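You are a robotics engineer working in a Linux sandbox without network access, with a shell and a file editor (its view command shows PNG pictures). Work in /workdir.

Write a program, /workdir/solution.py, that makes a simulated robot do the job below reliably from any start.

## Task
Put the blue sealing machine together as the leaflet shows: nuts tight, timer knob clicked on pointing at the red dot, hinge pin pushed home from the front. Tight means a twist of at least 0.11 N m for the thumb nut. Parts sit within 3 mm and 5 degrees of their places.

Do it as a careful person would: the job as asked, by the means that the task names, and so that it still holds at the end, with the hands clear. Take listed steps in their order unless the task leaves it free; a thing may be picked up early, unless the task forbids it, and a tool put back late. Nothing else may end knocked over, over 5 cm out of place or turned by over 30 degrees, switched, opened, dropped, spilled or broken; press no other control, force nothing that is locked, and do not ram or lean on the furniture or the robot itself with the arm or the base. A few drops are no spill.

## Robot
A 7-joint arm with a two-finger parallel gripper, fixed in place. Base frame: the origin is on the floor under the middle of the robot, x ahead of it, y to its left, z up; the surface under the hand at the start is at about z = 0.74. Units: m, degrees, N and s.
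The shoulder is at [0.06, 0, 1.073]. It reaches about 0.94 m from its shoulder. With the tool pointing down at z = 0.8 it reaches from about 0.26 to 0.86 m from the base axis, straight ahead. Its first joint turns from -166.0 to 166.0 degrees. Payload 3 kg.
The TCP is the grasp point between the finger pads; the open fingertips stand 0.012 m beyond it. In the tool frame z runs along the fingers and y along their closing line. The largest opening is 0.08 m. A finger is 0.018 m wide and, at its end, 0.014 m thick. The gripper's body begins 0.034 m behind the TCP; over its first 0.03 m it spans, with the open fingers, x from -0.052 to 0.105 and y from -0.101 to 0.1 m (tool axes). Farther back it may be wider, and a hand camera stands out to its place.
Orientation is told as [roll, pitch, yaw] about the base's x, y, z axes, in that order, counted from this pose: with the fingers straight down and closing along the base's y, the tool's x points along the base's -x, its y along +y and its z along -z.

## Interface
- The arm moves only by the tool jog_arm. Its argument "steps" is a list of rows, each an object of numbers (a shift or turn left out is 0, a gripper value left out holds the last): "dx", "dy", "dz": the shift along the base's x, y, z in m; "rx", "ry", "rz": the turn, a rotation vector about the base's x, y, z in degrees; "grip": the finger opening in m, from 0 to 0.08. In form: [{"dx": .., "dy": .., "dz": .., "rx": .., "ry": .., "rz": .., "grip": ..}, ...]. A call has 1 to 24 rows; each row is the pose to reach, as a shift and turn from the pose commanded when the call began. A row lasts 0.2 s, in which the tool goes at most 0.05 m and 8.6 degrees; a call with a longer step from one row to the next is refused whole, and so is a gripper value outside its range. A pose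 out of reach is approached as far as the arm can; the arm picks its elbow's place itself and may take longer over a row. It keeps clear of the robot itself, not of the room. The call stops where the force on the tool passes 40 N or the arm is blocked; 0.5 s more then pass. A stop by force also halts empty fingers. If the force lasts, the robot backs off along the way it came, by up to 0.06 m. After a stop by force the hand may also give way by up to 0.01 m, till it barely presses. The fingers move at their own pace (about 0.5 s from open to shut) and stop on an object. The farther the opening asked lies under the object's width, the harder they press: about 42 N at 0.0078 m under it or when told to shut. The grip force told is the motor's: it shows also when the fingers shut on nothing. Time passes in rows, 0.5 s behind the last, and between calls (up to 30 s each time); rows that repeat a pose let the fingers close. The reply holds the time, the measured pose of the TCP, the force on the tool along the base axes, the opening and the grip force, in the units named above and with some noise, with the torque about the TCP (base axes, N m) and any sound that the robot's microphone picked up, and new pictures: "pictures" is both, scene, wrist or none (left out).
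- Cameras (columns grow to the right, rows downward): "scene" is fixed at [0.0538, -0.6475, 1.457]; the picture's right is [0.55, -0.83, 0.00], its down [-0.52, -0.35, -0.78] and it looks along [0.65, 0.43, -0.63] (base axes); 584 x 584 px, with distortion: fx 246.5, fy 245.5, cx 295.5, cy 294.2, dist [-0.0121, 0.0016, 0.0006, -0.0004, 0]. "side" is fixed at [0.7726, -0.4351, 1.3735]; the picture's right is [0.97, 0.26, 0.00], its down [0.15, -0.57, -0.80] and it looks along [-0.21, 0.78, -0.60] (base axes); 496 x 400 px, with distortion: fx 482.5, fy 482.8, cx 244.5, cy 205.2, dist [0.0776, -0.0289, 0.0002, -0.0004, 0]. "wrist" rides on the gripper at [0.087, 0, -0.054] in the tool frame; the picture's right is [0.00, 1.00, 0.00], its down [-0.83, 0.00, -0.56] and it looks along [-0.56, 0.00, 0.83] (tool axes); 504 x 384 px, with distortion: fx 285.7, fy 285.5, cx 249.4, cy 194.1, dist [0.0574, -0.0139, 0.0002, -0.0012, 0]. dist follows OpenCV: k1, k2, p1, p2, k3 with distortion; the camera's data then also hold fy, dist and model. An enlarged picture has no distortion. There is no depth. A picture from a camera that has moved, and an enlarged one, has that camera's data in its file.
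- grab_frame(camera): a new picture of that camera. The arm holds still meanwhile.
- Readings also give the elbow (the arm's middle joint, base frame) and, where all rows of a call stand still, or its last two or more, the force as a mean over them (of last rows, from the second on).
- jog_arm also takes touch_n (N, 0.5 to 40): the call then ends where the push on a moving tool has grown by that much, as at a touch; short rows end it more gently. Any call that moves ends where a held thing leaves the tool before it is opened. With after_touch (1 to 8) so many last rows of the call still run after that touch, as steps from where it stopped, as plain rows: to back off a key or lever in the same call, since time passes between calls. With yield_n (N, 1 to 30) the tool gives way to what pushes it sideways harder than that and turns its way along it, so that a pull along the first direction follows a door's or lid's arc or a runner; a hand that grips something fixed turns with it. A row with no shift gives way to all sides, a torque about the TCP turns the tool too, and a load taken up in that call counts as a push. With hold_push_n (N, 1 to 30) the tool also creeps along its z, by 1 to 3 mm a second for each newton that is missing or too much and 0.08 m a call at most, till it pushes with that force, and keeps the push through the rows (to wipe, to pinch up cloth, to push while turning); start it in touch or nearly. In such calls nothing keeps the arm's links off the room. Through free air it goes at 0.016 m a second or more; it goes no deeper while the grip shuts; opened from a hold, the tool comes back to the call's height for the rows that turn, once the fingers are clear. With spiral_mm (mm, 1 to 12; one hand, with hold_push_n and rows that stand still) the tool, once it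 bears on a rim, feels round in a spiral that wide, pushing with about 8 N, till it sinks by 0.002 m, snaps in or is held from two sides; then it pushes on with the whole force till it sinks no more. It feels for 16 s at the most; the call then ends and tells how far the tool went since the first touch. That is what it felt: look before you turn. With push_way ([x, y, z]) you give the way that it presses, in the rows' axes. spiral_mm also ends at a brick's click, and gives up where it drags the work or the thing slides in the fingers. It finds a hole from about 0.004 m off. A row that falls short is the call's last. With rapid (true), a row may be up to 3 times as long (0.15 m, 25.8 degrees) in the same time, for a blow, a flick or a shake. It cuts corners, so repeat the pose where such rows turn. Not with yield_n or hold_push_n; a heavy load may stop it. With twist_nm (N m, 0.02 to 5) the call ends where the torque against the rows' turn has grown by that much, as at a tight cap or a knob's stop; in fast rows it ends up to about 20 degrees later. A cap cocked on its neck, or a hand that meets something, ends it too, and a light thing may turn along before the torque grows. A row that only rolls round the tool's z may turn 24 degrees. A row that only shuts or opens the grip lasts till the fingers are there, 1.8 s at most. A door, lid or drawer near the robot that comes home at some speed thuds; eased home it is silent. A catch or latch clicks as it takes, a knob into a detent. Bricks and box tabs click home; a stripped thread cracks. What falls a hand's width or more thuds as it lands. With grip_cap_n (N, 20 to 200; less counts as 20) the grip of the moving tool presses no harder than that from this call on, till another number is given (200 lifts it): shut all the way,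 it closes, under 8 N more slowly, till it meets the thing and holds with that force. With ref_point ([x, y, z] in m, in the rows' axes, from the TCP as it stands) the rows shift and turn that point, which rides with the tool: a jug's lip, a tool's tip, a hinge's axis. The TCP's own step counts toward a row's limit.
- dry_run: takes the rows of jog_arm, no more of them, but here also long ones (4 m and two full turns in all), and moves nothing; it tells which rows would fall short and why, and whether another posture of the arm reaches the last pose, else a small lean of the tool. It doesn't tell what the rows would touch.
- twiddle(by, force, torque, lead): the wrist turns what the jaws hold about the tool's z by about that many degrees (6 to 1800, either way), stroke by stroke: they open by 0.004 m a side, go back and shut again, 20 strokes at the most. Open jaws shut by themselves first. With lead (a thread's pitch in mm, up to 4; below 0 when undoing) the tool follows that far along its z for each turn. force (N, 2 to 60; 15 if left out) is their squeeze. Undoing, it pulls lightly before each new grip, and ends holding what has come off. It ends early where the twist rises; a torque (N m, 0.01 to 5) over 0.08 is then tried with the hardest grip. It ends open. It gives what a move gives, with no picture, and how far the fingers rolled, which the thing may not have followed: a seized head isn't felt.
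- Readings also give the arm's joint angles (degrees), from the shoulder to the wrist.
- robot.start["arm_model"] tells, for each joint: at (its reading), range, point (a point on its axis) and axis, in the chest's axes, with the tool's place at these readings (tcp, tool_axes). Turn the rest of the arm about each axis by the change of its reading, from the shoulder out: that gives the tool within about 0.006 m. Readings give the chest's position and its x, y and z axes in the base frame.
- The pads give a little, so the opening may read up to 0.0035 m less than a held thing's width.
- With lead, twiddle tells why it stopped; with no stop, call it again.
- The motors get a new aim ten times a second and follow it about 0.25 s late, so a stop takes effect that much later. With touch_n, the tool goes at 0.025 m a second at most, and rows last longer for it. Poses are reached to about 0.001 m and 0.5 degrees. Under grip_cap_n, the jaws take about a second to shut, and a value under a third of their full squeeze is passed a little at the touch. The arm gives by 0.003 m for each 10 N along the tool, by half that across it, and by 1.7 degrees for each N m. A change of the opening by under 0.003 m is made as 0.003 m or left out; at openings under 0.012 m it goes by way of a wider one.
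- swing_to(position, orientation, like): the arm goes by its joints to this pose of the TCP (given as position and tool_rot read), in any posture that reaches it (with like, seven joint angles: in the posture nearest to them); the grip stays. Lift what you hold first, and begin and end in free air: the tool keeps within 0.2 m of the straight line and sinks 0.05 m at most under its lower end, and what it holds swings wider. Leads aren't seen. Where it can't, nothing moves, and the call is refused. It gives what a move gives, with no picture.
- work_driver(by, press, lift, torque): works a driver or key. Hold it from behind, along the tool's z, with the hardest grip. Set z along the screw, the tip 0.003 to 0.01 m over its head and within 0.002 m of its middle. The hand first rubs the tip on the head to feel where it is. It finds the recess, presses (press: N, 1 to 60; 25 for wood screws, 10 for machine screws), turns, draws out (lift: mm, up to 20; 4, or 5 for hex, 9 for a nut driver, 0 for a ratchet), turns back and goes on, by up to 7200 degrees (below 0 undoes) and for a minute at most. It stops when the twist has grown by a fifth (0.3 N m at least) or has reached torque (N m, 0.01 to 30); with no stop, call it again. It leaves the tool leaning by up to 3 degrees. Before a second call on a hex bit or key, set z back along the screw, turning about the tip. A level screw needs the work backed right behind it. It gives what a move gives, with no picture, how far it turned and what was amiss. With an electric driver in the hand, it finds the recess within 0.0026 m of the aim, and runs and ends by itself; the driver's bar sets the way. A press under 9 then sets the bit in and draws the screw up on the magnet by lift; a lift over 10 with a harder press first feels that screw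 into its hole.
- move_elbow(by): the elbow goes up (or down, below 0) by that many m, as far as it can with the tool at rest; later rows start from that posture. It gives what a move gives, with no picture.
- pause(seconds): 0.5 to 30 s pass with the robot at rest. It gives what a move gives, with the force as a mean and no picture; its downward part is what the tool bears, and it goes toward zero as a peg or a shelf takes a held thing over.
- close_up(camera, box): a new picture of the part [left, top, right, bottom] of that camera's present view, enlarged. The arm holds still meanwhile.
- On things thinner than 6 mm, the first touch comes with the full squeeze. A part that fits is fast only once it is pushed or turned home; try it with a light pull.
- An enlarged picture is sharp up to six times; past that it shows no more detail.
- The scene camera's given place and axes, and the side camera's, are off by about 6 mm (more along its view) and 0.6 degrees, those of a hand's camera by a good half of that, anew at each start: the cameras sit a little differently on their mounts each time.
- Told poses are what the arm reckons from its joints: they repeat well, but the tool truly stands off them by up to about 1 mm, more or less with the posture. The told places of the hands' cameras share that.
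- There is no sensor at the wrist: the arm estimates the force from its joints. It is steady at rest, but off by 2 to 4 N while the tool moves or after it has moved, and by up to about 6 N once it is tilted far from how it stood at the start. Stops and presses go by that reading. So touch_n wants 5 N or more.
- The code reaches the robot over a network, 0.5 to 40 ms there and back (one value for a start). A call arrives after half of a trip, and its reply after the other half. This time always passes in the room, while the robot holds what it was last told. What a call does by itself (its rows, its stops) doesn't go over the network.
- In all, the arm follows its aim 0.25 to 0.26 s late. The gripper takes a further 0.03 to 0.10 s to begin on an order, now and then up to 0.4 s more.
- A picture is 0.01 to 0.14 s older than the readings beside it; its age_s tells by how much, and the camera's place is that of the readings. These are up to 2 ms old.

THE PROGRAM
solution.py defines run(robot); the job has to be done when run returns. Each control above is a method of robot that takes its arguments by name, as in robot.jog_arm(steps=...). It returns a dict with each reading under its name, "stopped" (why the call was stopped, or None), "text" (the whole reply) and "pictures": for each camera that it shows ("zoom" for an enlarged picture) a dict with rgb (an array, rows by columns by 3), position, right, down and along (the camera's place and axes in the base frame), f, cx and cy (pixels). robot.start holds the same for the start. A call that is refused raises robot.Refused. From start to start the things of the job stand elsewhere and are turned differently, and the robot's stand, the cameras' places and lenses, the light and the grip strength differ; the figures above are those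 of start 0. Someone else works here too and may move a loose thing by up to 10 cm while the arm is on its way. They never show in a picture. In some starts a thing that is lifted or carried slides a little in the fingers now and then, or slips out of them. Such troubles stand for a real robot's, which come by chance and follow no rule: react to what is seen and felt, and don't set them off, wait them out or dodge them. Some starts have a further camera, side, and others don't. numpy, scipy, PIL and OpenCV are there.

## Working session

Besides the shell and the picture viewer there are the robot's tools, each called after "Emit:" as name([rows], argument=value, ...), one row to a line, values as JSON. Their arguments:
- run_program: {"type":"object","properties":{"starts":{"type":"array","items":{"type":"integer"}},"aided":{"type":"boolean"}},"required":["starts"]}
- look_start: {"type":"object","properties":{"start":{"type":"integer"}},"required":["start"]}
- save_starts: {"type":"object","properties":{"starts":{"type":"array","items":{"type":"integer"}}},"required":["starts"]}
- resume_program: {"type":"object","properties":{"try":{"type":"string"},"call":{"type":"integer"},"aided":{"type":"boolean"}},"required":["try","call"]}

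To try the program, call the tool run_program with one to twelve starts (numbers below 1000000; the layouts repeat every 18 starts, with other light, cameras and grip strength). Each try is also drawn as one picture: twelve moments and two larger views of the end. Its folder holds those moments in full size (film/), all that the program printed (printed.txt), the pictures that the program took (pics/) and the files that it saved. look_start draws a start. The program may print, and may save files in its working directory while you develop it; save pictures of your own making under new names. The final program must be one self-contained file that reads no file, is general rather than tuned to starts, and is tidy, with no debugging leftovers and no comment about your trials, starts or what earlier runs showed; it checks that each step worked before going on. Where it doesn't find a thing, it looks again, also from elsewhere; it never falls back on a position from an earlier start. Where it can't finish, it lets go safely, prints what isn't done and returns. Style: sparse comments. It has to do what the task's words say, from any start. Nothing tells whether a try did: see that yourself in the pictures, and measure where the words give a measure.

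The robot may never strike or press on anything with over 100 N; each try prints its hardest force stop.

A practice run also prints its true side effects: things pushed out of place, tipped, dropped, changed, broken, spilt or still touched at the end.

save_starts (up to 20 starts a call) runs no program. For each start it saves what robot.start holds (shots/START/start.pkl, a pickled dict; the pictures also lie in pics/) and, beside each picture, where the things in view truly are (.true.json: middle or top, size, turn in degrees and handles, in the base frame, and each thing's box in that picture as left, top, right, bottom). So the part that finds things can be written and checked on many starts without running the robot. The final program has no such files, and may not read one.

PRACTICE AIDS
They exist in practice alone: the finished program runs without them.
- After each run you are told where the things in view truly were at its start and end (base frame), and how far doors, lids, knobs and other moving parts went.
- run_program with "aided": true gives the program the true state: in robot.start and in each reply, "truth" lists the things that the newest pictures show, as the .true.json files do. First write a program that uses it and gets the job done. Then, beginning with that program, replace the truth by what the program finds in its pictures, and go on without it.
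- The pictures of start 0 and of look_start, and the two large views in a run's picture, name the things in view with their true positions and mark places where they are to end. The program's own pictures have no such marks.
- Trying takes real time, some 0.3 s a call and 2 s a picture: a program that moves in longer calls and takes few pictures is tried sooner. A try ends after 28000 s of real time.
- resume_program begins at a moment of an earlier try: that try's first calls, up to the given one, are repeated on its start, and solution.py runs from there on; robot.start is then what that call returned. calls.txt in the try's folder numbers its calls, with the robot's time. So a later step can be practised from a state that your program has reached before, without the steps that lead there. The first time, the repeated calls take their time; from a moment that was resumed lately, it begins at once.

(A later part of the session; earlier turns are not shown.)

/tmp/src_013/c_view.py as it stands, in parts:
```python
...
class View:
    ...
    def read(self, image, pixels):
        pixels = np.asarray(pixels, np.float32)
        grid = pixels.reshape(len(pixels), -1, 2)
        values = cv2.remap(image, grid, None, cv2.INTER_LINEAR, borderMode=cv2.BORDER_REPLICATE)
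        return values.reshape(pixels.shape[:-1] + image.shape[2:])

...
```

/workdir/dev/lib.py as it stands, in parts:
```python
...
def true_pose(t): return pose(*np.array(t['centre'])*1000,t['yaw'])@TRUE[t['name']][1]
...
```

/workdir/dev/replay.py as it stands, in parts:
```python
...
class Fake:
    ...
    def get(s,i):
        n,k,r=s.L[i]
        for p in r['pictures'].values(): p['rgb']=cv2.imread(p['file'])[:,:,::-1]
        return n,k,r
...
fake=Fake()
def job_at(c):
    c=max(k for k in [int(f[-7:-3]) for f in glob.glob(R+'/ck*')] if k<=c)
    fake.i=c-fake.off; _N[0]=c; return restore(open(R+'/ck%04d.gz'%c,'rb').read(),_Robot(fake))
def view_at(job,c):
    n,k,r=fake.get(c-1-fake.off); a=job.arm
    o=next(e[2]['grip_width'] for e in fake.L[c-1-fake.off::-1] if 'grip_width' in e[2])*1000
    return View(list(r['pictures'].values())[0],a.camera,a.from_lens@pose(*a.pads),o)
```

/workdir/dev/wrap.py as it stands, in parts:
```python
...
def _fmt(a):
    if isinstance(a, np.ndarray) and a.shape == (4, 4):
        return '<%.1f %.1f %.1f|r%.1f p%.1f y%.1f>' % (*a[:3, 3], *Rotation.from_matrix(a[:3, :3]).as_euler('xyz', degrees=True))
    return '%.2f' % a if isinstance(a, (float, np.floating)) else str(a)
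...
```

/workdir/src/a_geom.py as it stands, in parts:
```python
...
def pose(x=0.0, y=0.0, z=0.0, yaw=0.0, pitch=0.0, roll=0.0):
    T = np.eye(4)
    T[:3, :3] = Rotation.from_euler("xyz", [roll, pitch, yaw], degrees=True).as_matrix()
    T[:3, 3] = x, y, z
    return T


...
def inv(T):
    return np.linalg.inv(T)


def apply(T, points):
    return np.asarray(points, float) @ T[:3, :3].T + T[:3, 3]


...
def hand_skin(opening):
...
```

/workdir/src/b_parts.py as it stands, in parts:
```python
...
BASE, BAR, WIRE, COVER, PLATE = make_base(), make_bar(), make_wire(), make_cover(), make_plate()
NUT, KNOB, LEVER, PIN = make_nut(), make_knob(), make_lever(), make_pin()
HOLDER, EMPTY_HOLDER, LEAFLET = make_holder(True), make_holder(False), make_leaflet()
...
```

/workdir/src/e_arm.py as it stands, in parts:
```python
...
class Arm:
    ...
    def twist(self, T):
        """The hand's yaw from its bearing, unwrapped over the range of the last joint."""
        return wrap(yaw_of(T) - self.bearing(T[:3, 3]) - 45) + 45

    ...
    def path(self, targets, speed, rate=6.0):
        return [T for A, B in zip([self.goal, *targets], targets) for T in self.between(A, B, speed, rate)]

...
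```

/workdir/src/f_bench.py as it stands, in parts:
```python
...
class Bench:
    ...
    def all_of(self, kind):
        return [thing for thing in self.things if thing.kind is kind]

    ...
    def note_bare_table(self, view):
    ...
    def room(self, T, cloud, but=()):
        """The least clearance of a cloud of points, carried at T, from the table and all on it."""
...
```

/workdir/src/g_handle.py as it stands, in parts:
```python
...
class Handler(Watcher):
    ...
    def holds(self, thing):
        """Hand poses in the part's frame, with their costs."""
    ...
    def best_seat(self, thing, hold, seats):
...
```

```bash
cd /workdir; for s in 0 5 10; do echo == $s; grep '^\[' runs/017_start$s/log.txt | sed -n '/STEP 1 /,$p' | grep -v 'refit_base' | cut -c1-150 | head -24; done; grep '^\[' runs/017_start3/log.txt | sed -n '/STEP 1 /,$p' | head -5 | cut -c1-150
```

```text
== 0
[68 t96] STEP 1 hinge pin
[71 t102]    merit_of block <471.0 99.0 767.3|r0.0 p-0.1 y28.8> moved <0.9 0.2 -0.1|r0.0 p-0.1 y1.0> 0.79
[71 t102] confirm pin block <471.0 99.0 767.3|r0.0 p-0.1 y28.8> 0.69 <471.1 98.9 767.6|r-0.0 p0.0 y29.2> 0.56
[74 t104]    take block <471.6 99.0 767.7|r-0.6 p-0.1 y29.4> moved <0.6 -0.3 0.4|r-0.6 p-0.0 y0.6> 0.68
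[77 t107] take pin block hold <-11.8 -0.0 3.1|r-0.0 p0.0 y0.0> err <-0.0 -0.0 0.2|r-0.1 p0.1 y0.2> 14.00 41.90 slack 382.40
[78 t109] drawn [-0.2 -1.5  0. ]
[81 t113]    refit_held pin <652.0 370.9 871.6|r-0.3 p0.1 y-11.4> moved <0.1 0.1 0.1|r-0.0 p0.0 y0.2> 0.69
[81 t113]    refit_held pin <650.8 371.2 873.3|r-0.5 p-4.2 y-11.3> moved <-1.1 0.2 1.8|r-0.2 p-4.2 y0.3> 0.72
[84 t115]    refit_held pin <652.4 370.6 830.7|r-0.2 p0.0 y-11.8> moved <0.2 0.0 0.1|r-0.0 p0.0 y0.0> 0.71
[87 t118] lined <-0.5 -0.4 0.1|r-0.1 p0.0 y0.1> slack 116.59
[89 t124] pin <-0.0 -0.4 -0.4|r-0.1 p0.0 y-0.0> [-0.5 -0.3  0.1] False None
[90 t124]    refit_held pin <700.0 360.1 826.4|r-0.2 p0.0 y-11.8> moved <-0.1 -0.0 -0.1|r0.0 p-0.0 y-0.0> 0.27
[90 t124]    refit_held pin <698.5 360.3 828.1|r-0.1 p-4.0 y-11.8> moved <-1.5 -0.2 1.7|r0.2 p-4.0 y-0.0> 0.68
[90 t124]    refit_held pin <698.6 360.2 828.3|r0.0 p-7.1 y-11.9> moved <-1.4 -0.2 1.9|r0.3 p-7.1 y-0.1> 0.85
[91 t125] pin <-0.0 -0.7 0.8|r0.2 p-7.0 y-0.1> [-0.5  0.5 -0.1] False None
[92 t125]    refit_held pin <700.0 359.8 827.9|r0.0 p-7.0 y-11.9> moved <0.0 -0.0 -0.0|r0.0 p0.0 y-0.0> 0.48
[92 t125]    refit_held pin <700.1 359.8 827.7|r0.1 p-6.1 y-11.9> moved <0.1 -0.0 -0.2|r0.0 p1.0 y-0.0> 0.49
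[92 t125]    refit_held pin <700.5 359.7 827.3|r0.1 p-5.3 y-12.0> moved <0.4 -0.0 -0.6|r0.0 p1.7 y-0.1> 0.49
[93 t126] pin <0.3 0.4 1.0|r0.2 p-7.0 y-0.0> [-3.  -0.6 -0.6] False None
[94 t126]    refit_held pin <700.5 360.7 828.3|r0.0 p-7.0 y-11.9> moved <-0.0 -0.0 -0.0|r0.0 p0.0 y-0.0> 0.50
[94 t126]    refit_held pin <700.6 360.6 828.1|r0.1 p-6.3 y-11.9> moved <0.0 -0.0 -0.2|r0.1 p0.8 y-0.0> 0.58
[94 t126]    refit_held pin <700.9 360.5 827.7|r0.1 p-5.2 y-11.9> moved <0.3 -0.0 -0.6|r0.1 p1.9 y-0.0> 0.48
[95 t126] pin <0.2 0.3 0.8|r0.2 p-6.9 y-0.0> [-5.7 -0.1 -1.6] False None
[96 t126]    refit_held pin <700.5 360.4 828.1|r0.0 p-7.0 y-11.9> moved <-0.0 0.0 -0.0|r-0.0 p-0.0 y-0.0> 0.44
== 5
[69 t104] STEP 1 hinge pin
[72 t112]    merit_of block <517.5 132.2 767.9|r0.0 p-0.0 y-12.3> moved <0.5 0.1 -0.4|r0.0 p-0.0 y-0.8> 0.61
[72 t112] confirm pin block <517.5 132.2 767.9|r0.0 p-0.0 y-12.3> 0.57 <517.6 132.2 767.7|r0.0 p-0.0 y-12.4> 0.55
[75 t114]    take block <517.5 132.2 768.0|r-0.1 p0.0 y-12.4> moved <0.0 -0.0 0.1|r-0.1 p0.0 y-0.0> 0.69
[78 t117] take pin block hold <-12.3 -0.0 3.1|r0.0 p-6.0 y-0.0> err <0.3 -0.2 -0.3|r-0.2 p0.2 y-0.1> 14.50 37.50 slack 345.44
[79 t120] drawn [ 1.2 -0.6 -0.5]
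[82 t123]    refit_held pin <676.5 465.8 871.6|r-0.1 p-0.3 y-0.0> moved <0.1 0.2 0.1|r0.0 p0.0 y0.2> 0.47
[82 t123]    refit_held pin <676.6 465.8 873.1|r0.0 p-2.0 y0.3> moved <0.1 0.3 1.5|r0.1 p-1.6 y0.5> 0.66
[82 t123]    refit_held pin <673.1 465.7 874.5|r0.2 p2.2 y0.4> moved <-3.4 0.2 3.0|r0.4 p2.5 y0.7> 0.93
[86 t125]    refit_held pin <676.5 466.2 831.4|r-0.0 p0.1 y-0.3> moved <-0.4 -0.0 0.2|r-0.0 p0.3 y-0.1> 0.74
[89 t128] lined <-0.4 0.1 -0.3|r0.0 p0.2 y0.2> slack 60.91
[90 t132] pin <-15.6 -0.3 0.4|r0.0 p0.2 y0.2> [ 0.9 -0.9 -0.7] False stopped in row 19: the force on the tool changed by as much as was asked; the com
[91 t132]    refit_held pin <709.7 465.4 827.4|r-0.1 p-0.2 y-0.4> moved <-0.5 0.0 -0.5|r-0.0 p-0.2 y0.0> 0.63
[91 t132]    refit_held pin <709.5 465.4 827.4|r-0.2 p-0.3 y-0.5> moved <-0.7 0.0 -0.4|r-0.1 p-0.4 y-0.0> 0.63
[91 t132]    refit_held pin <712.0 465.3 827.5|r-0.2 p-10.0 y-0.3> moved <1.8 -0.0 -0.3|r-0.1 p-10.1 y0.1> 0.64
[92 t133] pin <-15.0 -0.2 0.1|r-0.0 p-0.0 y0.2> [ 0.5  0.3 -1. ] False None
[93 t133]    refit_held pin <710.3 465.5 827.2|r-0.0 p-0.2 y-0.4> moved <-0.1 0.0 -0.0|r-0.0 p-0.0 y-0.0> 0.53
[93 t133]    refit_held pin <710.3 465.4 827.5|r0.2 p-2.4 y-0.3> moved <-0.1 -0.1 0.3|r0.2 p-2.3 y0.1> 0.49
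[93 t133]    refit_held pin <712.2 465.4 827.3|r-0.1 p-7.8 y-0.3> moved <1.8 -0.0 0.1|r-0.1 p-7.7 y0.0> 0.43
[94 t134] pin <-13.6 -0.1 0.0|r-0.0 p-0.0 y0.2> [ 0.5  0.  -1. ] False None
[95 t134]    refit_held pin <711.5 465.7 827.4|r-0.0 p-0.2 y-0.4> moved <-0.0 -0.0 -0.0|r0.0 p-0.0 y0.0> 0.50
[95 t134]    refit_held pin <711.2 465.7 827.7|r0.1 p-0.8 y-0.4> moved <-0.4 -0.0 0.3|r0.1 p-0.6 y0.0> 0.50
[95 t134]    refit_held pin <710.9 465.7 827.9|r0.0 p-1.1 y-0.4> moved <-0.6 -0.0 0.5|r0.1 p-0.9 y0.0> 0.48
[96 t135] pin <-13.1 0.1 0.0|r-0.0 p-0.1 y0.1> [-1.   0.5  0.5] False None
== 10
[68 t97] STEP 1 hinge pin
[71 t102]    merit_of block <483.0 47.0 767.4|r-0.0 p-0.0 y32.9> moved <0.3 -0.3 0.0|r-0.0 p-0.0 y-0.8> 0.55
[71 t102] confirm pin block <483.0 47.0 767.4|r-0.0 p-0.0 y32.9> 0.48 <483.0 47.1 766.8|r-0.0 p-0.0 y32.5> 0.48
[74 t104]    take block <483.0 46.7 767.8|r-0.5 p0.1 y32.8> moved <-0.2 -0.3 1.0|r-0.5 p0.1 y0.2> 0.63
[77 t108] take pin block hold <-11.8 0.0 3.1|r-0.0 p0.0 y-0.0> err <0.1 0.0 0.0|r0.2 p-0.1 y0.1> 14.20 43.00 slack 379.38
[78 t110] drawn [3.8 0.4 0.5]
[81 t114]    refit_held pin <741.0 319.4 872.5|r0.2 p-0.1 y-6.4> moved <0.3 0.2 0.3|r-0.0 p-0.1 y0.2> 0.50
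[81 t114]    refit_held pin <741.4 319.3 872.8|r0.1 p-2.8 y-6.4> moved <0.7 0.1 0.6|r-0.1 p-2.8 y0.2> 0.65
[81 t114]    refit_held pin <740.4 319.3 874.1|r0.2 p-6.2 y-6.6> moved <-0.3 0.0 1.9|r-0.0 p-6.2 y0.1> 0.73
[84 t116]    refit_held pin <740.1 319.2 831.3|r0.2 p-0.3 y-7.0> moved <-0.0 -0.1 0.0|r0.0 p-0.1 y0.1> 0.90
[86 t118] lined <-0.0 0.3 -0.1|r0.1 p-0.2 y0.1> slack 46.69
[87 t119] pin <-45.3 0.6 0.1|r0.1 p-0.1 y0.1> [-0.3  1.3  2.1] False stopped in row 5: the force on the tool changed by as much as was asked; the comm
[88 t119]    refit_held pin <744.0 319.2 826.9|r0.2 p-0.1 y-7.0> moved <-0.0 -0.1 0.0|r0.0 p-0.0 y-0.1> 0.85
[89 t120] pin <-45.6 0.4 0.0|r0.2 p-0.1 y0.2> [-1.9  2.5  2.1] False None
[90 t120]    refit_held pin <743.9 318.9 826.9|r0.3 p-0.1 y-7.0> moved <-0.0 -0.0 0.0|r0.0 p-0.0 y-0.1> 0.86
[91 t121] pin <-45.5 0.5 0.1|r0.1 p-0.1 y-0.1> [-5.7  1.1  3.2] False None
[92 t121]    refit_held pin <744.0 319.1 827.0|r0.2 p-0.2 y-7.2> moved <-0.1 0.0 0.1|r-0.0 p-0.1 y0.0> 0.92
[93 t122] pin <-45.7 0.9 0.3|r0.1 p-0.0 y-0.2> [-6.8  1.5  2.4] False None
[94 t122]    refit_held pin <744.0 319.0 826.7|r0.1 p-0.1 y-7.3> moved <-0.0 -0.0 0.1|r0.0 p-0.1 y-0.1> 0.86
[95 t122] pin <-45.0 1.3 0.4|r0.1 p-0.2 y0.1> [-7.8  2.   3.2] False None
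[96 t122]    refit_held pin <744.5 319.1 826.9|r0.2 p-0.2 y-7.1> moved <-0.1 0.0 0.0|r-0.0 p-0.0 y-0.0> 0.86
[97 t123] pin <-44.6 1.1 0.7|r0.1 p-0.1 y-0.1> [-9.5  1.5  3.5] False None
[98 t123]    refit_held pin <745.3 319.2 827.3|r0.2 p-0.1 y-7.2> moved <-0.0 -0.0 0.0|r0.0 p0.0 y-0.0> 0.95
[99 t124] pin <-44.1 1.1 0.8|r0.1 p-0.2 y-0.2> [-8.4  2.1  2.4] False None
[99 t146] STEP 1 hinge pin
[102 t154]    merit_of block <599.2 -1.4 767.7|r-0.1 p-0.1 y18.5> moved <0.1 1.0 -0.4|r-0.1 p-0.1 y0.6> 0.70
[102 t154] confirm pin block <599.2 -1.4 767.7|r-0.1 p-0.1 y18.5> 0.70 <599.4 -1.4 767.2|r-0.0 p-0.0 y18.6> 0.74
[102 t154] TROUBLE the hinge pin can't be taken as it lies
[102 t154] STEP 1 hinge pin
```

```bash
cd /workdir; for s in 0 5; do grep '^\[' runs/017_start$s/log.txt | grep '\] pin' | cut -c1-100; done; python - <<'E'
import cv2,numpy as np
R=[cv2.imread(f'runs/017_start{s}/v{c:04d}_pin.jpg') for s,c in ((0,84),(5,86),(10,84))]
R.append(np.hstack([cv2.imread(f'runs/017_start{s}/v{c:04d}_pin.jpg') for s,c in ((0,90),(5,91),(10,90))]))
cv2.imwrite('pics/m.png',np.vstack(R))
E
```

```text
[89 t124] pin <-0.0 -0.4 -0.4|r-0.1 p0.0 y-0.0> [-0.5 -0.3  0.1] False None
[91 t125] pin <-0.0 -0.7 0.8|r0.2 p-7.0 y-0.1> [-0.5  0.5 -0.1] False None
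[93 t126] pin <0.3 0.4 1.0|r0.2 p-7.0 y-0.0> [-3.  -0.6 -0.6] False None
[95 t126] pin <0.2 0.3 0.8|r0.2 p-6.9 y-0.0> [-5.7 -0.1 -1.6] False None
[97 t127] pin <0.3 0.2 0.7|r0.2 p-6.9 y0.1> [-6.7  1.  -1.6] False None
[99 t128] pin <0.4 0.4 0.6|r0.2 p-6.9 y0.1> [-11.1   0.1   0.6] False None
[101 t129] pin <1.8 0.2 1.7|r0.3 p-7.0 y0.1> [-11.5   0.8   0.7] False None
[103 t130] pin <0.7 -0.1 1.6|r0.3 p-7.0 y0.0> [-11.4   0.6   0.9] False None
[105 t131] pin <2.6 0.5 1.2|r0.4 p-5.4 y0.1> [-10.3   1.4   1.1] False None
[107 t132] pin <2.5 0.1 1.1|r0.4 p-5.3 y0.0> [-9.9  1.9  1.2] False None
[90 t132] pin <-15.6 -0.3 0.4|r0.0 p0.2 y0.2> [ 0.9 -0.9 -0.7] False stopped in row 19: the force on
[92 t133] pin <-15.0 -0.2 0.1|r-0.0 p-0.0 y0.2> [ 0.5  0.3 -1. ] False None
[94 t134] pin <-13.6 -0.1 0.0|r-0.0 p-0.0 y0.2> [ 0.5  0.  -1. ] False None
[96 t135] pin <-13.1 0.1 0.0|r-0.0 p-0.1 y0.1> [-1.   0.5  0.5] False None
[98 t136] pin <-10.0 -0.4 0.2|r0.1 p-10.7 y0.3> [-1.5  0.6  1.2] False None
[100 t137] pin <-8.7 0.1 0.4|r0.0 p-10.4 y0.3> [-2.3  0.5  1.2] False None
[102 t138] pin <-8.5 0.2 0.3|r-0.1 p-10.7 y0.2> [-4.9  0.1  1.8] False None
[104 t139] pin <-8.1 0.3 0.2|r-0.0 p-10.5 y0.1> [-6.1 -1.6  2.8] False None
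[106 t140] pin <-7.8 0.3 0.0|r-0.1 p-10.4 y0.1> [-8.1 -1.6  3.4] False None
[108 t141] pin <-7.2 0.4 0.1|r-0.2 p-10.3 y0.1> [-10.5  -1.8   3.7] False NoneTraceback (most recent call last):
  File "<stdin>", line 4, in <module>
    return _nx.concatenate(arrs, 0, dtype=dtype, casting=casting)
           ~~~~~~~~~~~~~~~^^^^^^^^^^^^^^^^^^^^^^^^^^^^^^^^^^^^^^^
ValueError: all the input array dimensions except for the concatenation axis must match exactly, but along dimension 1, the array at index 0 has size 1008 and the array at index 1 has size 1512
```

View /workdir/pics/m.png

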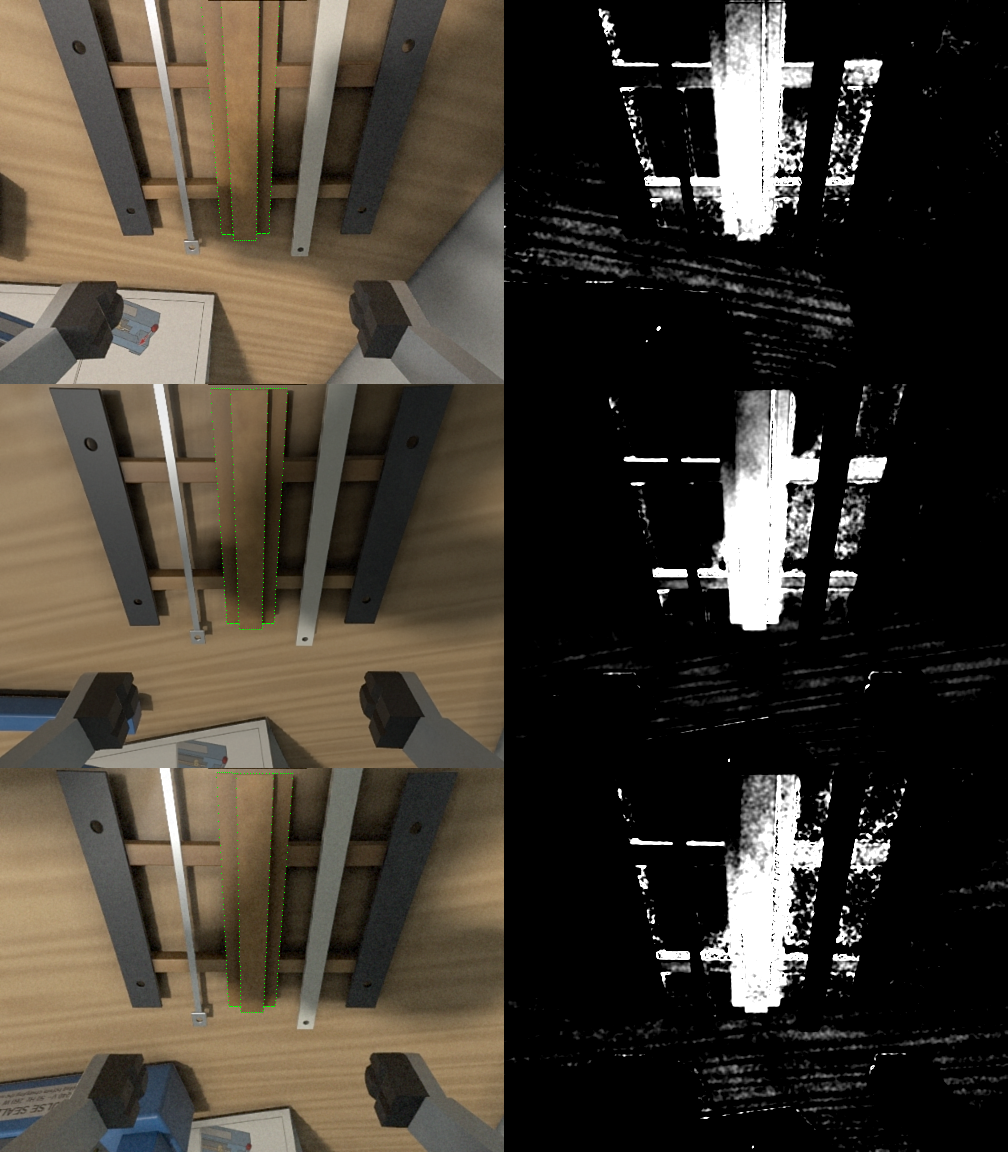

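```bash
cd /workdir; cat > dev/show.py <<'E'
# show.py RUN s:c s:c ... -> pics/m.png of the overlays (tiles)
import cv2,numpy as np,sys,glob,os
if os.path.exists('/workdir/pics/m.png'): os.remove('/workdir/pics/m.png')
T=[]
for a in sys.argv[2:]:
    s,c,*k=a.split(':')
    im=cv2.imread(sorted(glob.glob(f'/workdir/runs/{sys.argv[1]}_start{s}/v{int(c):04d}_{k[0] if k else ""}*.jpg'))[-1])
    t=[im[:,i:i+504] for i in range(0,im.shape[1],504)]
    T+=[t[int(i)] for i in k[1]] if len(k)>1 else t
n=3 if len(T)!=4 and len(T)>2 else min(2,len(T))
T+=[0*T[0]]*(-len(T)%n)
cv2.imwrite('/workdir/pics/m.png',np.vstack([np.hstack(T[i:i+n]) for i in range(0,len(T),n)]))
E
ls runs/017_start0/v01*; python dev/show.py 017 0:84:pin 5:86:pin 10:84:pin 0:90:pin 10:88:base
```

```text
runs/017_start0/v0100_base.jpg
runs/017_start0/v0100_pin.jpg
runs/017_start0/v0102_base.jpg
runs/017_start0/v0102_pin.jpg
runs/017_start0/v0104_base.jpg
runs/017_start0/v0104_pin.jpg
runs/017_start0/v0106_base.jpg
runs/017_start0/v0106_pin.jpg
runs/017_start0/v0108_base.jpg
runs/017_start0/v0108_pin.jpg
runs/017_start0/v0113_base.jpg
runs/017_start0/v0113_pin.jpg
```

View /workdir/pics/m.png

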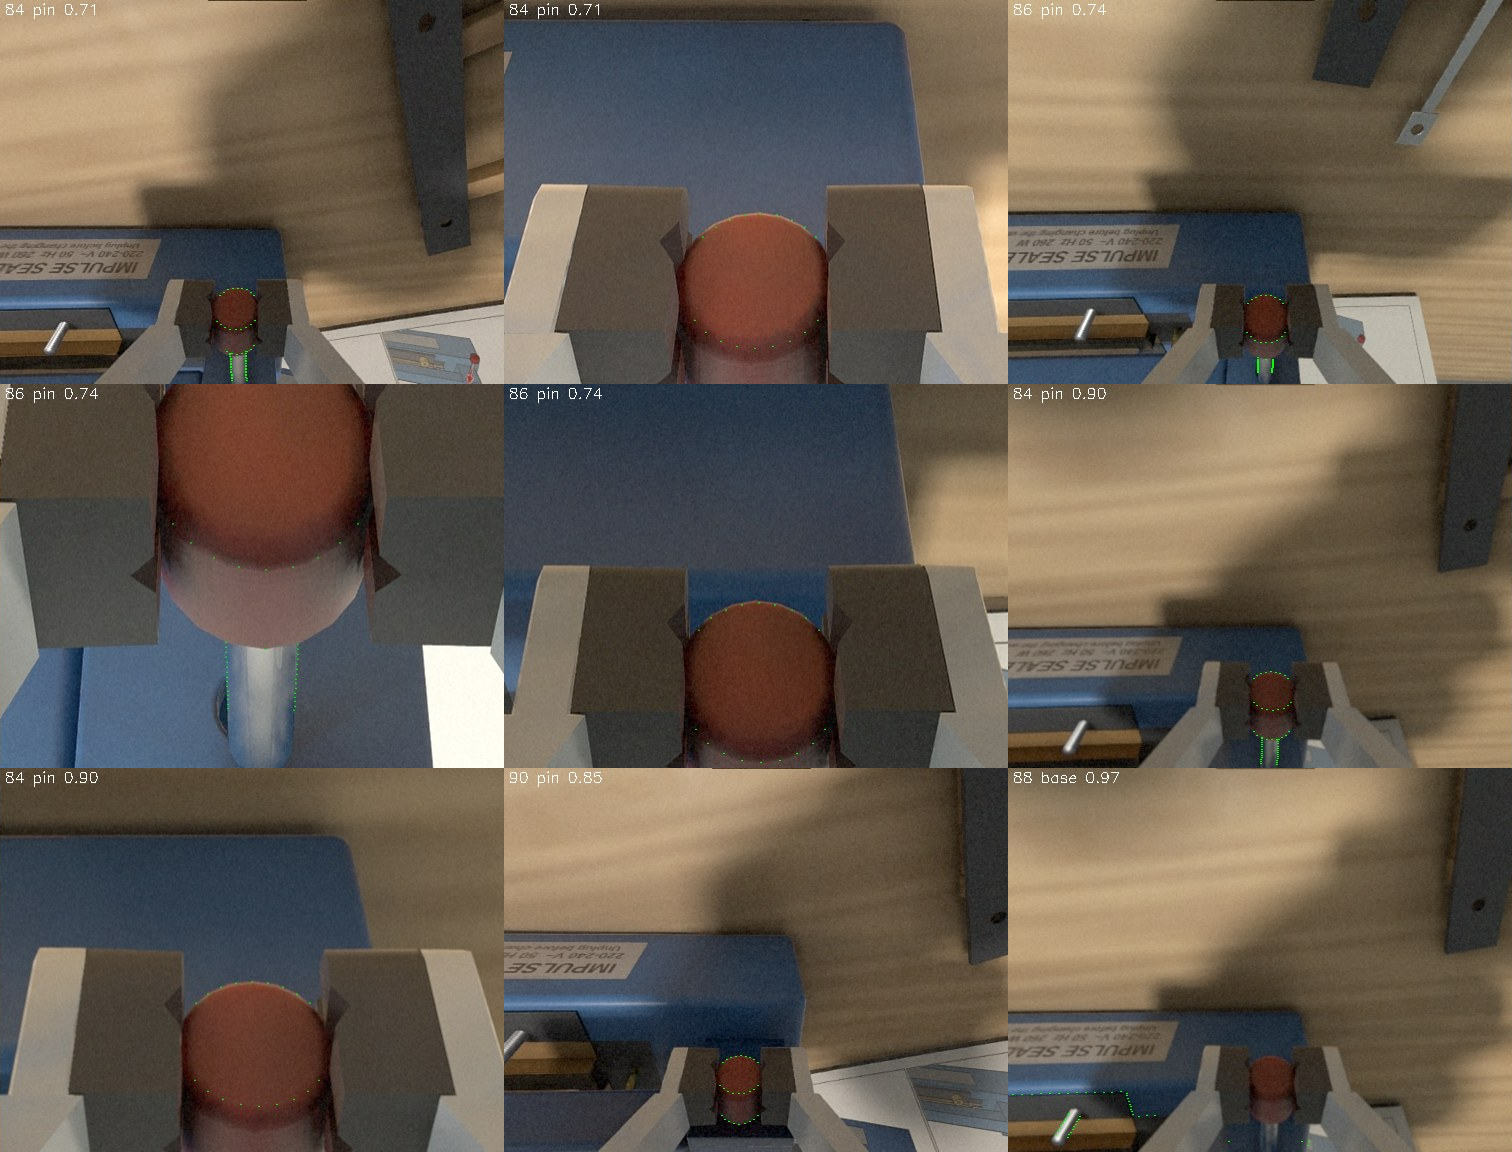

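```bash
cd /workdir; cat > /tmp/t.py <<'E'
for RUN,cs in (('017_start10',(72,80,83,88,96)),('017_start5',(74,84,91,99,107)),('017_start0',(83,90,96,108))):
    exec(open('/workdir/dev/replay.py').read()); locate=_locate
    print(RUN)
    for c in range(70,112):
        n,k,r=fake.L[c-1]
        if n!='grab_frame': continue
        tr={t['name']:t for t in r.get('truth',[])}
        if c==83 and RUN[-2:]=='10': print(tr.get('hinge pin'), r.keys())
        if 'hinge pin' in tr and 'sealer base' in tr:
            B=true_pose(tr['sealer base']); p=tr['hinge pin']
            print(c,apply(inv(B),np.array(p['centre'])*1000),p['size'],round(p['yaw']-tr['sealer base']['yaw'],1),_fmt(B), apply(inv(B),np.array(tr['pressing arm']['centre'])*1000) if 'pressing arm' in tr else '')
E
python /tmp/t.py | cut -c1-400
```

```text
017_start10
70 [ 146.96 -280.81  -30.8 ] [0.016, 0.016, 0.06] 40.0 <791.6 164.6 797.8|r0.0 p0.0 y-97.0> [-7.35 -0.52 24.2 ]
73 [ 146.96 -280.81  -30.8 ] [0.016, 0.016, 0.06] 40.0 <791.6 164.6 797.8|r0.0 p0.0 y-97.0> [-7.35 -0.52 24.2 ]
80 [-144.89  -53.68   74.2 ] [0.016, 0.016, 0.06] 1.0 <791.6 164.6 797.8|r0.0 p0.0 y-97.0> [-7.35 -0.52 24.2 ]
{'name': 'hinge pin', 'centre': [0.755, 0.315, 0.828], 'size': [0.016, 0.016, 0.06], 'yaw': -95.0, 'tilt': 84, 'foot_top_z': [0.815, 0.84]} dict_keys(['stopped', 'text', 'taken', 'truth', 'pictures'])
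83 [-144.77  -54.67   30.2 ] [0.016, 0.016, 0.06] 2.0 <791.6 164.6 797.8|r0.0 p0.0 y-97.0> [-7.35 -0.52 24.2 ]
88 [-145.26  -50.7    25.2 ] [0.016, 0.016, 0.06] 2.0 <791.6 164.6 797.8|r0.0 p0.0 y-97.0> [-7.35 -0.52 24.2 ]
90 [-144.27  -50.58   25.2 ] [0.016, 0.016, 0.06] 2.0 <791.6 164.6 797.8|r0.0 p0.0 y-97.0> [-7.35 -0.52 24.2 ]
92 [-145.26  -50.7    25.2 ] [0.016, 0.016, 0.06] 2.0 <791.6 164.6 797.8|r0.0 p0.0 y-97.0> [-7.35 -0.52 24.2 ]
94 [-145.26  -50.7    25.2 ] [0.016, 0.016, 0.06] 2.0 <791.6 164.6 797.8|r0.0 p0.0 y-97.0> [-7.35 -0.52 24.2 ]
96 [-145.38  -49.71   25.2 ] [0.016, 0.016, 0.06] 2.0 <791.6 164.6 797.8|r0.0 p0.0 y-97.0> [-7.35 -0.52 24.2 ]
98 [-145.38  -49.71   25.2 ] [0.016, 0.016, 0.06] 2.0 <792.6 164.6 797.8|r0.0 p0.0 y-97.0> [-7.35 -0.52 24.2 ]
100 [-144.63  -50.91   26.2 ] [0.016, 0.016, 0.06] 2.0 <792.3 164.7 797.8|r0.0 p0.0 y-98.0> [-7.34 -0.31 24.2 ]
102 [-144.63  -50.91   26.2 ] [0.016, 0.016, 0.06] 2.0 <793.3 164.7 797.8|r0.0 p0.0 y-98.0> [-7.34 -0.31 24.2 ]
104 [-144.77  -49.92   26.2 ] [0.016, 0.016, 0.06] 2.0 <793.3 164.7 797.8|r0.0 p0.0 y-98.0> [-7.34 -0.31 24.2 ]
106 [-144.77  -49.92   26.2 ] [0.016, 0.016, 0.06] 2.0 <794.3 164.7 797.8|r0.0 p0.0 y-98.0> [-7.2 -1.3 24.2]
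110 [-219.21  -55.93  -51.8 ] [0.016, 0.016, 0.06] 134.0 <793.9 164.7 797.8|r0.0 p0.0 y-99.0> [-7.33 -0.1  24.2 ]
017_start5
71 [ 190.5 -213.   -30.8] [0.016, 0.016, 0.06] -12.0 <743.0 320.5 797.8|r0.0 p0.0 y-90.0> [-7.5  0.  24.2]
74 [ 190.5 -213.   -30.8] [0.016, 0.016, 0.06] -12.0 <743.0 320.5 797.8|r0.0 p0.0 y-90.0> [-7.5  0.  24.2]
81 [-145.5  -54.    73.2] [0.016, 0.016, 0.06] 0.0 <743.0 320.5 797.8|r0.0 p0.0 y-90.0> [-7.5  0.  24.2]
84 [-145.5  -50.    31.2] [0.016, 0.016, 0.06] -1.0 <743.0 320.5 797.8|r0.0 p0.0 y-90.0> [-7.5  0.  24.2]
91 [-144.5  -17.    28.2] [0.016, 0.016, 0.06] -2.0 <743.0 320.5 797.8|r0.0 p0.0 y-90.0> [-8.5  0.  24.2]
93 [-144.5  -16.    28.2] [0.016, 0.016, 0.06] -2.0 <743.0 320.5 797.8|r0.0 p0.0 y-90.0> [-8.5  0.  24.2]
95 [-144.5  -15.    28.2] [0.016, 0.016, 0.06] -2.0 <743.0 320.5 797.8|r0.0 p0.0 y-90.0> [-8.5  0.  24.2]
97 [-145.5  -14.    28.2] [0.016, 0.016, 0.06] -2.0 <743.0 320.5 797.8|r0.0 p0.0 y-90.0> [-8.5  0.  24.2]
99 [-144.5  -14.    28.2] [0.016, 0.016, 0.06] -2.0 <743.0 320.5 797.8|r0.0 p0.0 y-90.0> [-8.5  0.  24.2]
101 [-145.5  -13.    28.2] [0.016, 0.016, 0.06] -2.0 <743.0 320.5 797.8|r0.0 p0.0 y-90.0> [-8.5  0.  24.2]
103 [-144.5  -12.    28.2] [0.016, 0.016, 0.06] -2.0 <743.0 320.5 797.8|r0.0 p0.0 y-90.0> [-8.5  0.  24.2]
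105 [-145.5  -12.    28.2] [0.016, 0.016, 0.06] -2.0 <743.0 320.5 797.8|r0.0 p0.0 y-90.0> [-8.5  0.  24.2]
107 [-145.5  -12.    28.2] [0.016, 0.016, 0.06] -2.0 <743.0 320.5 797.8|r0.0 p0.0 y-90.0> [-8.5  0.  24.2]
109 [-145.5  -11.    28.2] [0.016, 0.016, 0.06] -2.0 <743.0 320.5 797.8|r0.0 p0.0 y-90.0> [-8.5  0.  24.2]
017_start0
70 [ 149.36 -178.8   -30.8 ] [0.016, 0.016, 0.06] 42.0 <690.9 216.9 797.8|r0.0 p0.0 y-102.0> [-7.35  0.54 24.2 ]
73 [ 149.36 -178.8   -30.8 ] [0.016, 0.016, 0.06] 42.0 <690.9 216.9 797.8|r0.0 p0.0 y-102.0> [-7.35  0.54 24.2 ]
80 [-144.54  -56.23   73.2 ] [0.016, 0.016, 0.06] 1.0 <690.9 216.9 797.8|r0.0 p0.0 y-102.0> [-7.35  0.54 24.2 ]
83 [-144.75  -55.25   32.2 ] [0.016, 0.016, 0.06] 1.0 <690.9 216.9 797.8|r0.0 p0.0 y-102.0> [-7.35  0.54 24.2 ]
90 [-143.76   -6.99   28.2 ] [0.016, 0.016, 0.06] 1.0 <690.9 216.9 797.8|r0.0 p0.0 y-102.0> [-8.32  0.33 24.2 ]
92 [-143.97   -6.01   28.2 ] [0.016, 0.016, 0.06] 1.0 <690.9 216.9 797.8|r0.0 p0.0 y-102.0> [-8.32  0.33 24.2 ]
94 [-145.16   -5.24   28.2 ] [0.016, 0.016, 0.06] 1.0 <690.9 216.9 797.8|r0.0 p0.0 y-102.0> [-8.32  0.33 24.2 ]
96 [-145.16   -5.24   28.2 ] [0.016, 0.016, 0.06] 1.0 <690.9 216.9 797.8|r0.0 p0.0 y-102.0> [-8.32  0.33 24.2 ]
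98 [-145.16   -5.24   28.2 ] [0.016, 0.016, 0.06] 1.0 <690.9 216.9 797.8|r0.0 p0.0 y-102.0> [-8.32  0.33 24.2 ]
100 [-145.16   -5.24   27.2 ] [0.016, 0.016, 0.06] 1.0 <690.9 216.9 798.8|r0.0 p0.0 y-102.0> [-8.32  0.33 23.2 ]
102 [-145.36   -4.26   29.2 ] [0.016, 0.016, 0.06] 0.0 <691.9 216.9 797.8|r0.0 p0.0 y-102.0> [-8.32  0.33 24.2 ]
104 [-145.36   -4.26   28.2 ] [0.016, 0.016, 0.06] 0.0 <691.9 216.9 798.8|r0.0 p0.0 y-102.0> [-8.32  0.33 23.2 ]
106 [-145.36   -4.26   28.2 ] [0.016, 0.016, 0.06] 0.0 <692.9 216.9 798.8|r0.0 p0.0 y-102.0> [-8.32  0.33 23.2 ]
108 [-145.5    -5.48   28.2 ] [0.016, 0.016, 0.06] 1.0 <692.6 217.0 798.8|r0.0 p0.0 y-103.0> [-8.33  0.53 23.2 ]
```

```bash
cd /workdir; cat > /tmp/t.py <<'E'
RUN='017_start3'
exec(open('/workdir/dev/replay.py').read()); locate=_locate
job=job_at(99); h=job.all_of(HOLDER)[0]; job.note_bare_table(view_at(job,101))
print([(t.kind.name,_fmt(t.pose)) for t in job.things if t.kind in (BASE,LEVER,HOLDER)])
cloud=hand_skin(25)
for cost,hold in job.holds(h):
    out=[]
    for back in (0,50):
        T=h.pose@pose(-back)@hold
        rs=[job.room(T,cloud[i:i+1]) for i in range(len(cloud))]; i=np.argmin(rs)
        out+=[round(job.arm.twist(T)),round(rs[i],1),cloud[i,:3].round()]
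    print(_fmt(hold),*out,job.best_seat(h,hold,job.steps[0][2])[0])
E
python /tmp/t.py | cut -c1-200
```

```text
[('base', '<491.2 145.9 799.4|r0.1 p0.0 y83.8>'), ('pressing arm', '<476.0 1.0 827.4|r0.1 p0.0 y83.9>'), ('pin block', '<599.4 -2.4 768.1|r-0.0 p-0.0 y17.9>')]
<-11.8 0.0 3.1|r0.0 p0.0 y0.0> 19 1.6 [-89.  14.  46.] 21 -12.8 [-22. 102.  34.] 4.811704344142412
<-12.3 0.0 3.1|r0.0 p-6.0 y0.0> 19 0.2 [-89.  14.  46.] 21 -16.4 [-22. 102.  34.] 4.811889153186295
<-11.3 0.0 3.1|r0.0 p6.0 y0.0> 19 0.5 [-102.   14.   46.] 21 -9.1 [-22. 102.  34.] 4.811519125687031
<-12.8 0.0 3.0|r0.0 p-12.0 y0.0> 19 -5.2 [-89.  14.  46.] 21 -16.1 [-22. 102.  34.] 4.812071414855065
<-10.8 0.0 3.0|r0.0 p12.0 y0.0> 19 0.4 [ 10. -12.   9.] 20 -5.1 [-22. 102.  34.] inf
<-13.1 0.0 2.9|r0.0 p-17.0 y0.0> 19 -10.1 [-75.  14.  46.] 21 -17.6 [-22.  91.  34.] 4.812219837718874
<-10.5 0.0 2.9|r0.0 p17.0 y0.0> 19 -0.6 [10. 12.  9.] 20 -1.7 [-22. 102.  34.] inf
<-13.5 0.0 2.8|r0.0 p-22.0 y0.0> 19 -10.2 [-75.  14.  46.] 21 -16.5 [-31.  45.  65.] 4.812363849011824
<-10.1 0.0 2.8|r0.0 p22.0 y0.0> 19 -1.4 [ 10. -12.   9.] 20 -0.8 [  0. 102.  34.] inf
<-13.9 0.0 2.6|r0.0 p-27.0 y0.0> 19 -18.3 [-116.   14.   46.] 21 -18.3 [-116.   14.   46.] 4.812502301499152
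<-9.7 0.0 2.6|r0.0 p27.0 y0.0> 19 -2.1 [ 10. -12.   9.] 20 -4.4 [ 52. -12.  40.] inf
<-11.8 0.0 3.1|r0.0 p0.0 y180.0> 199 3.0 [-10. -15.   9.] 201 -12.8 [  22. -102.   34.] 1.188295655857587
<-11.3 -0.0 3.1|r0.0 p-6.0 y180.0> 199 1.6 [-10. -12.   9.] 201 -9.1 [  22. -102.   34.] 1.18848087431297
<-12.3 0.0 3.1|r0.0 p6.0 y180.0> 199 2.4 [-10. -12. -11.] 201 -16.4 [  22. -102.   34.] 1.1881108468137067
<-10.8 -0.0 3.0|r0.0 p-12.0 y180.0> 199 0.4 [-10. -15.   9.] 200 -5.6 [ 52. -25.  40.] inf
<-12.8 0.0 3.0|r0.0 p12.0 y180.0> 199 -0.7 [  22. -102.   34.] 201 -16.1 [  22. -102.   34.] 1.1879285851449337
<-10.5 -0.0 2.9|r0.0 p-17.0 y180.0> 199 -0.6 [-10. -12.   9.] 200 -1.7 [  22. -102.   34.] inf
<-13.1 0.0 2.9|r0.0 p17.0 y180.0> 199 -4.4 [  22. -102.   34.] 201 -17.6 [ 22. -91.  34.] 1.1877801622811277
<-10.1 -0.0 2.8|r0.0 p-22.0 y180.0> 199 -1.4 [-10. -12.   9.] 200 -2.1 [-102.  -14.   46.] inf
<-13.5 0.0 2.8|r0.0 p22.0 y180.0> 199 -7.2 [  22. -102.   34.] 201 -16.5 [ 31. -45.  65.] 1.187636150988176
<-9.7 -0.0 2.6|r0.0 p-27.0 y180.0> 199 -2.1 [-10. -12.   9.] 200 -12.1 [-102.  -14.   46.] inf
<-13.9 0.0 2.6|r0.0 p27.0 y180.0> 199 -9.3 [  22. -102.   34.] 201 -17.7 [  11. -102.   34.] 1.1874976985008487
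```

```bash
cd /workdir; python dev/show.py 017 0:74:block:1 5:75:block:1 10:74:block:1 0:113:pin 3:102:block; cat dev/feas.py | head -40
```

```text
import sys
RUN='015_start5'
exec(open('/workdir/dev/replay.py').read())
LAY=pickle.load(open('/workdir/dev/layouts.pkl','rb'))
for n in map(int,sys.argv[1:]):
    job=job_at(22); lay=LAY[n]; lay=list(lay.values()) if isinstance(lay,dict) else lay
    job.last_seen={}; job.steps=Job(job.arm.robot).steps; job.table=740; job.things=[Thing(TRUE[t['name']][0],true_pose(t)) for t in lay if t['name'] in TRUE]
    job.base=job.all_of(BASE)[0]; job.bare[:]=1
    for t in lay:
        if t['name'] not in TRUE:
            l=apply(inv(pose(*np.array(t['centre'])*1000,t['yaw'])),np.dstack([job.cells,0*job.bare])); s=np.array(t['size'])*500+15
            job.bare[(abs(l[...,0])<s[0])&(abs(l[...,1])<s[1])]=0
    out=[]
    for kind,fit,seats in job.steps:
        k=HOLDER if kind is PIN else kind
        if not job.loose(k): out.append(kind.name.split()[-1]+':?'); continue
        th=job.choose(k); hold=job.plan(th,seats); s=kind.name.split()[-1]+':'
        eul=lambda h:'p%d'%round(Rotation.from_matrix(h[:3,:3]).as_euler('xyz',degrees=True)[1])+('r%d'%round(Rotation.from_matrix(h[:3,:3]).as_euler('xyz',degrees=True)[0])).replace('r0','')
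        if hold is None:
            hold=job.plan(th)
            if hold is None: out.append(s+'UNREACHABLE'); job.things.remove(th); continue
            s+='stage(%s)'%eul(hold); job.held,job.in_hand=th,inv(hold)
            if k is HOLDER: th.kind=PIN
            ok=next((t for t,h in islice(job.putting_poses(seats),12) if h),None); job.held=None
            if ok is None: out.append(s+'NOSEAT'); job.things.remove(th); continue
            hold=job.plan(th,seats)
        c,seat=job.best_seat(th,hold,seats); th.pose=job.base.pose@pose(*seat[:3,3],yaw_of(seat)); th.fitted=True
        s+=eul(hold).replace('p0','')+('T%d'%round(tilt_of(seat)) if tilt_of(seat)>1 else '')
        if kind is NUT:
            try: st=job.stroke(th,seat); s+='/%d'%len(st)+eul(st[0]).replace('p0','')
            except Trouble: s+='/NOROOM'
        if kind is LEVER: s+='x%d'%hold[0,3]
        out.append(s)
    print(n,'' if job.all_of(LEAFLET) else 'noleaf',' '.join(o for o in out if not o.endswith((':',':/17'))),flush=True)
```

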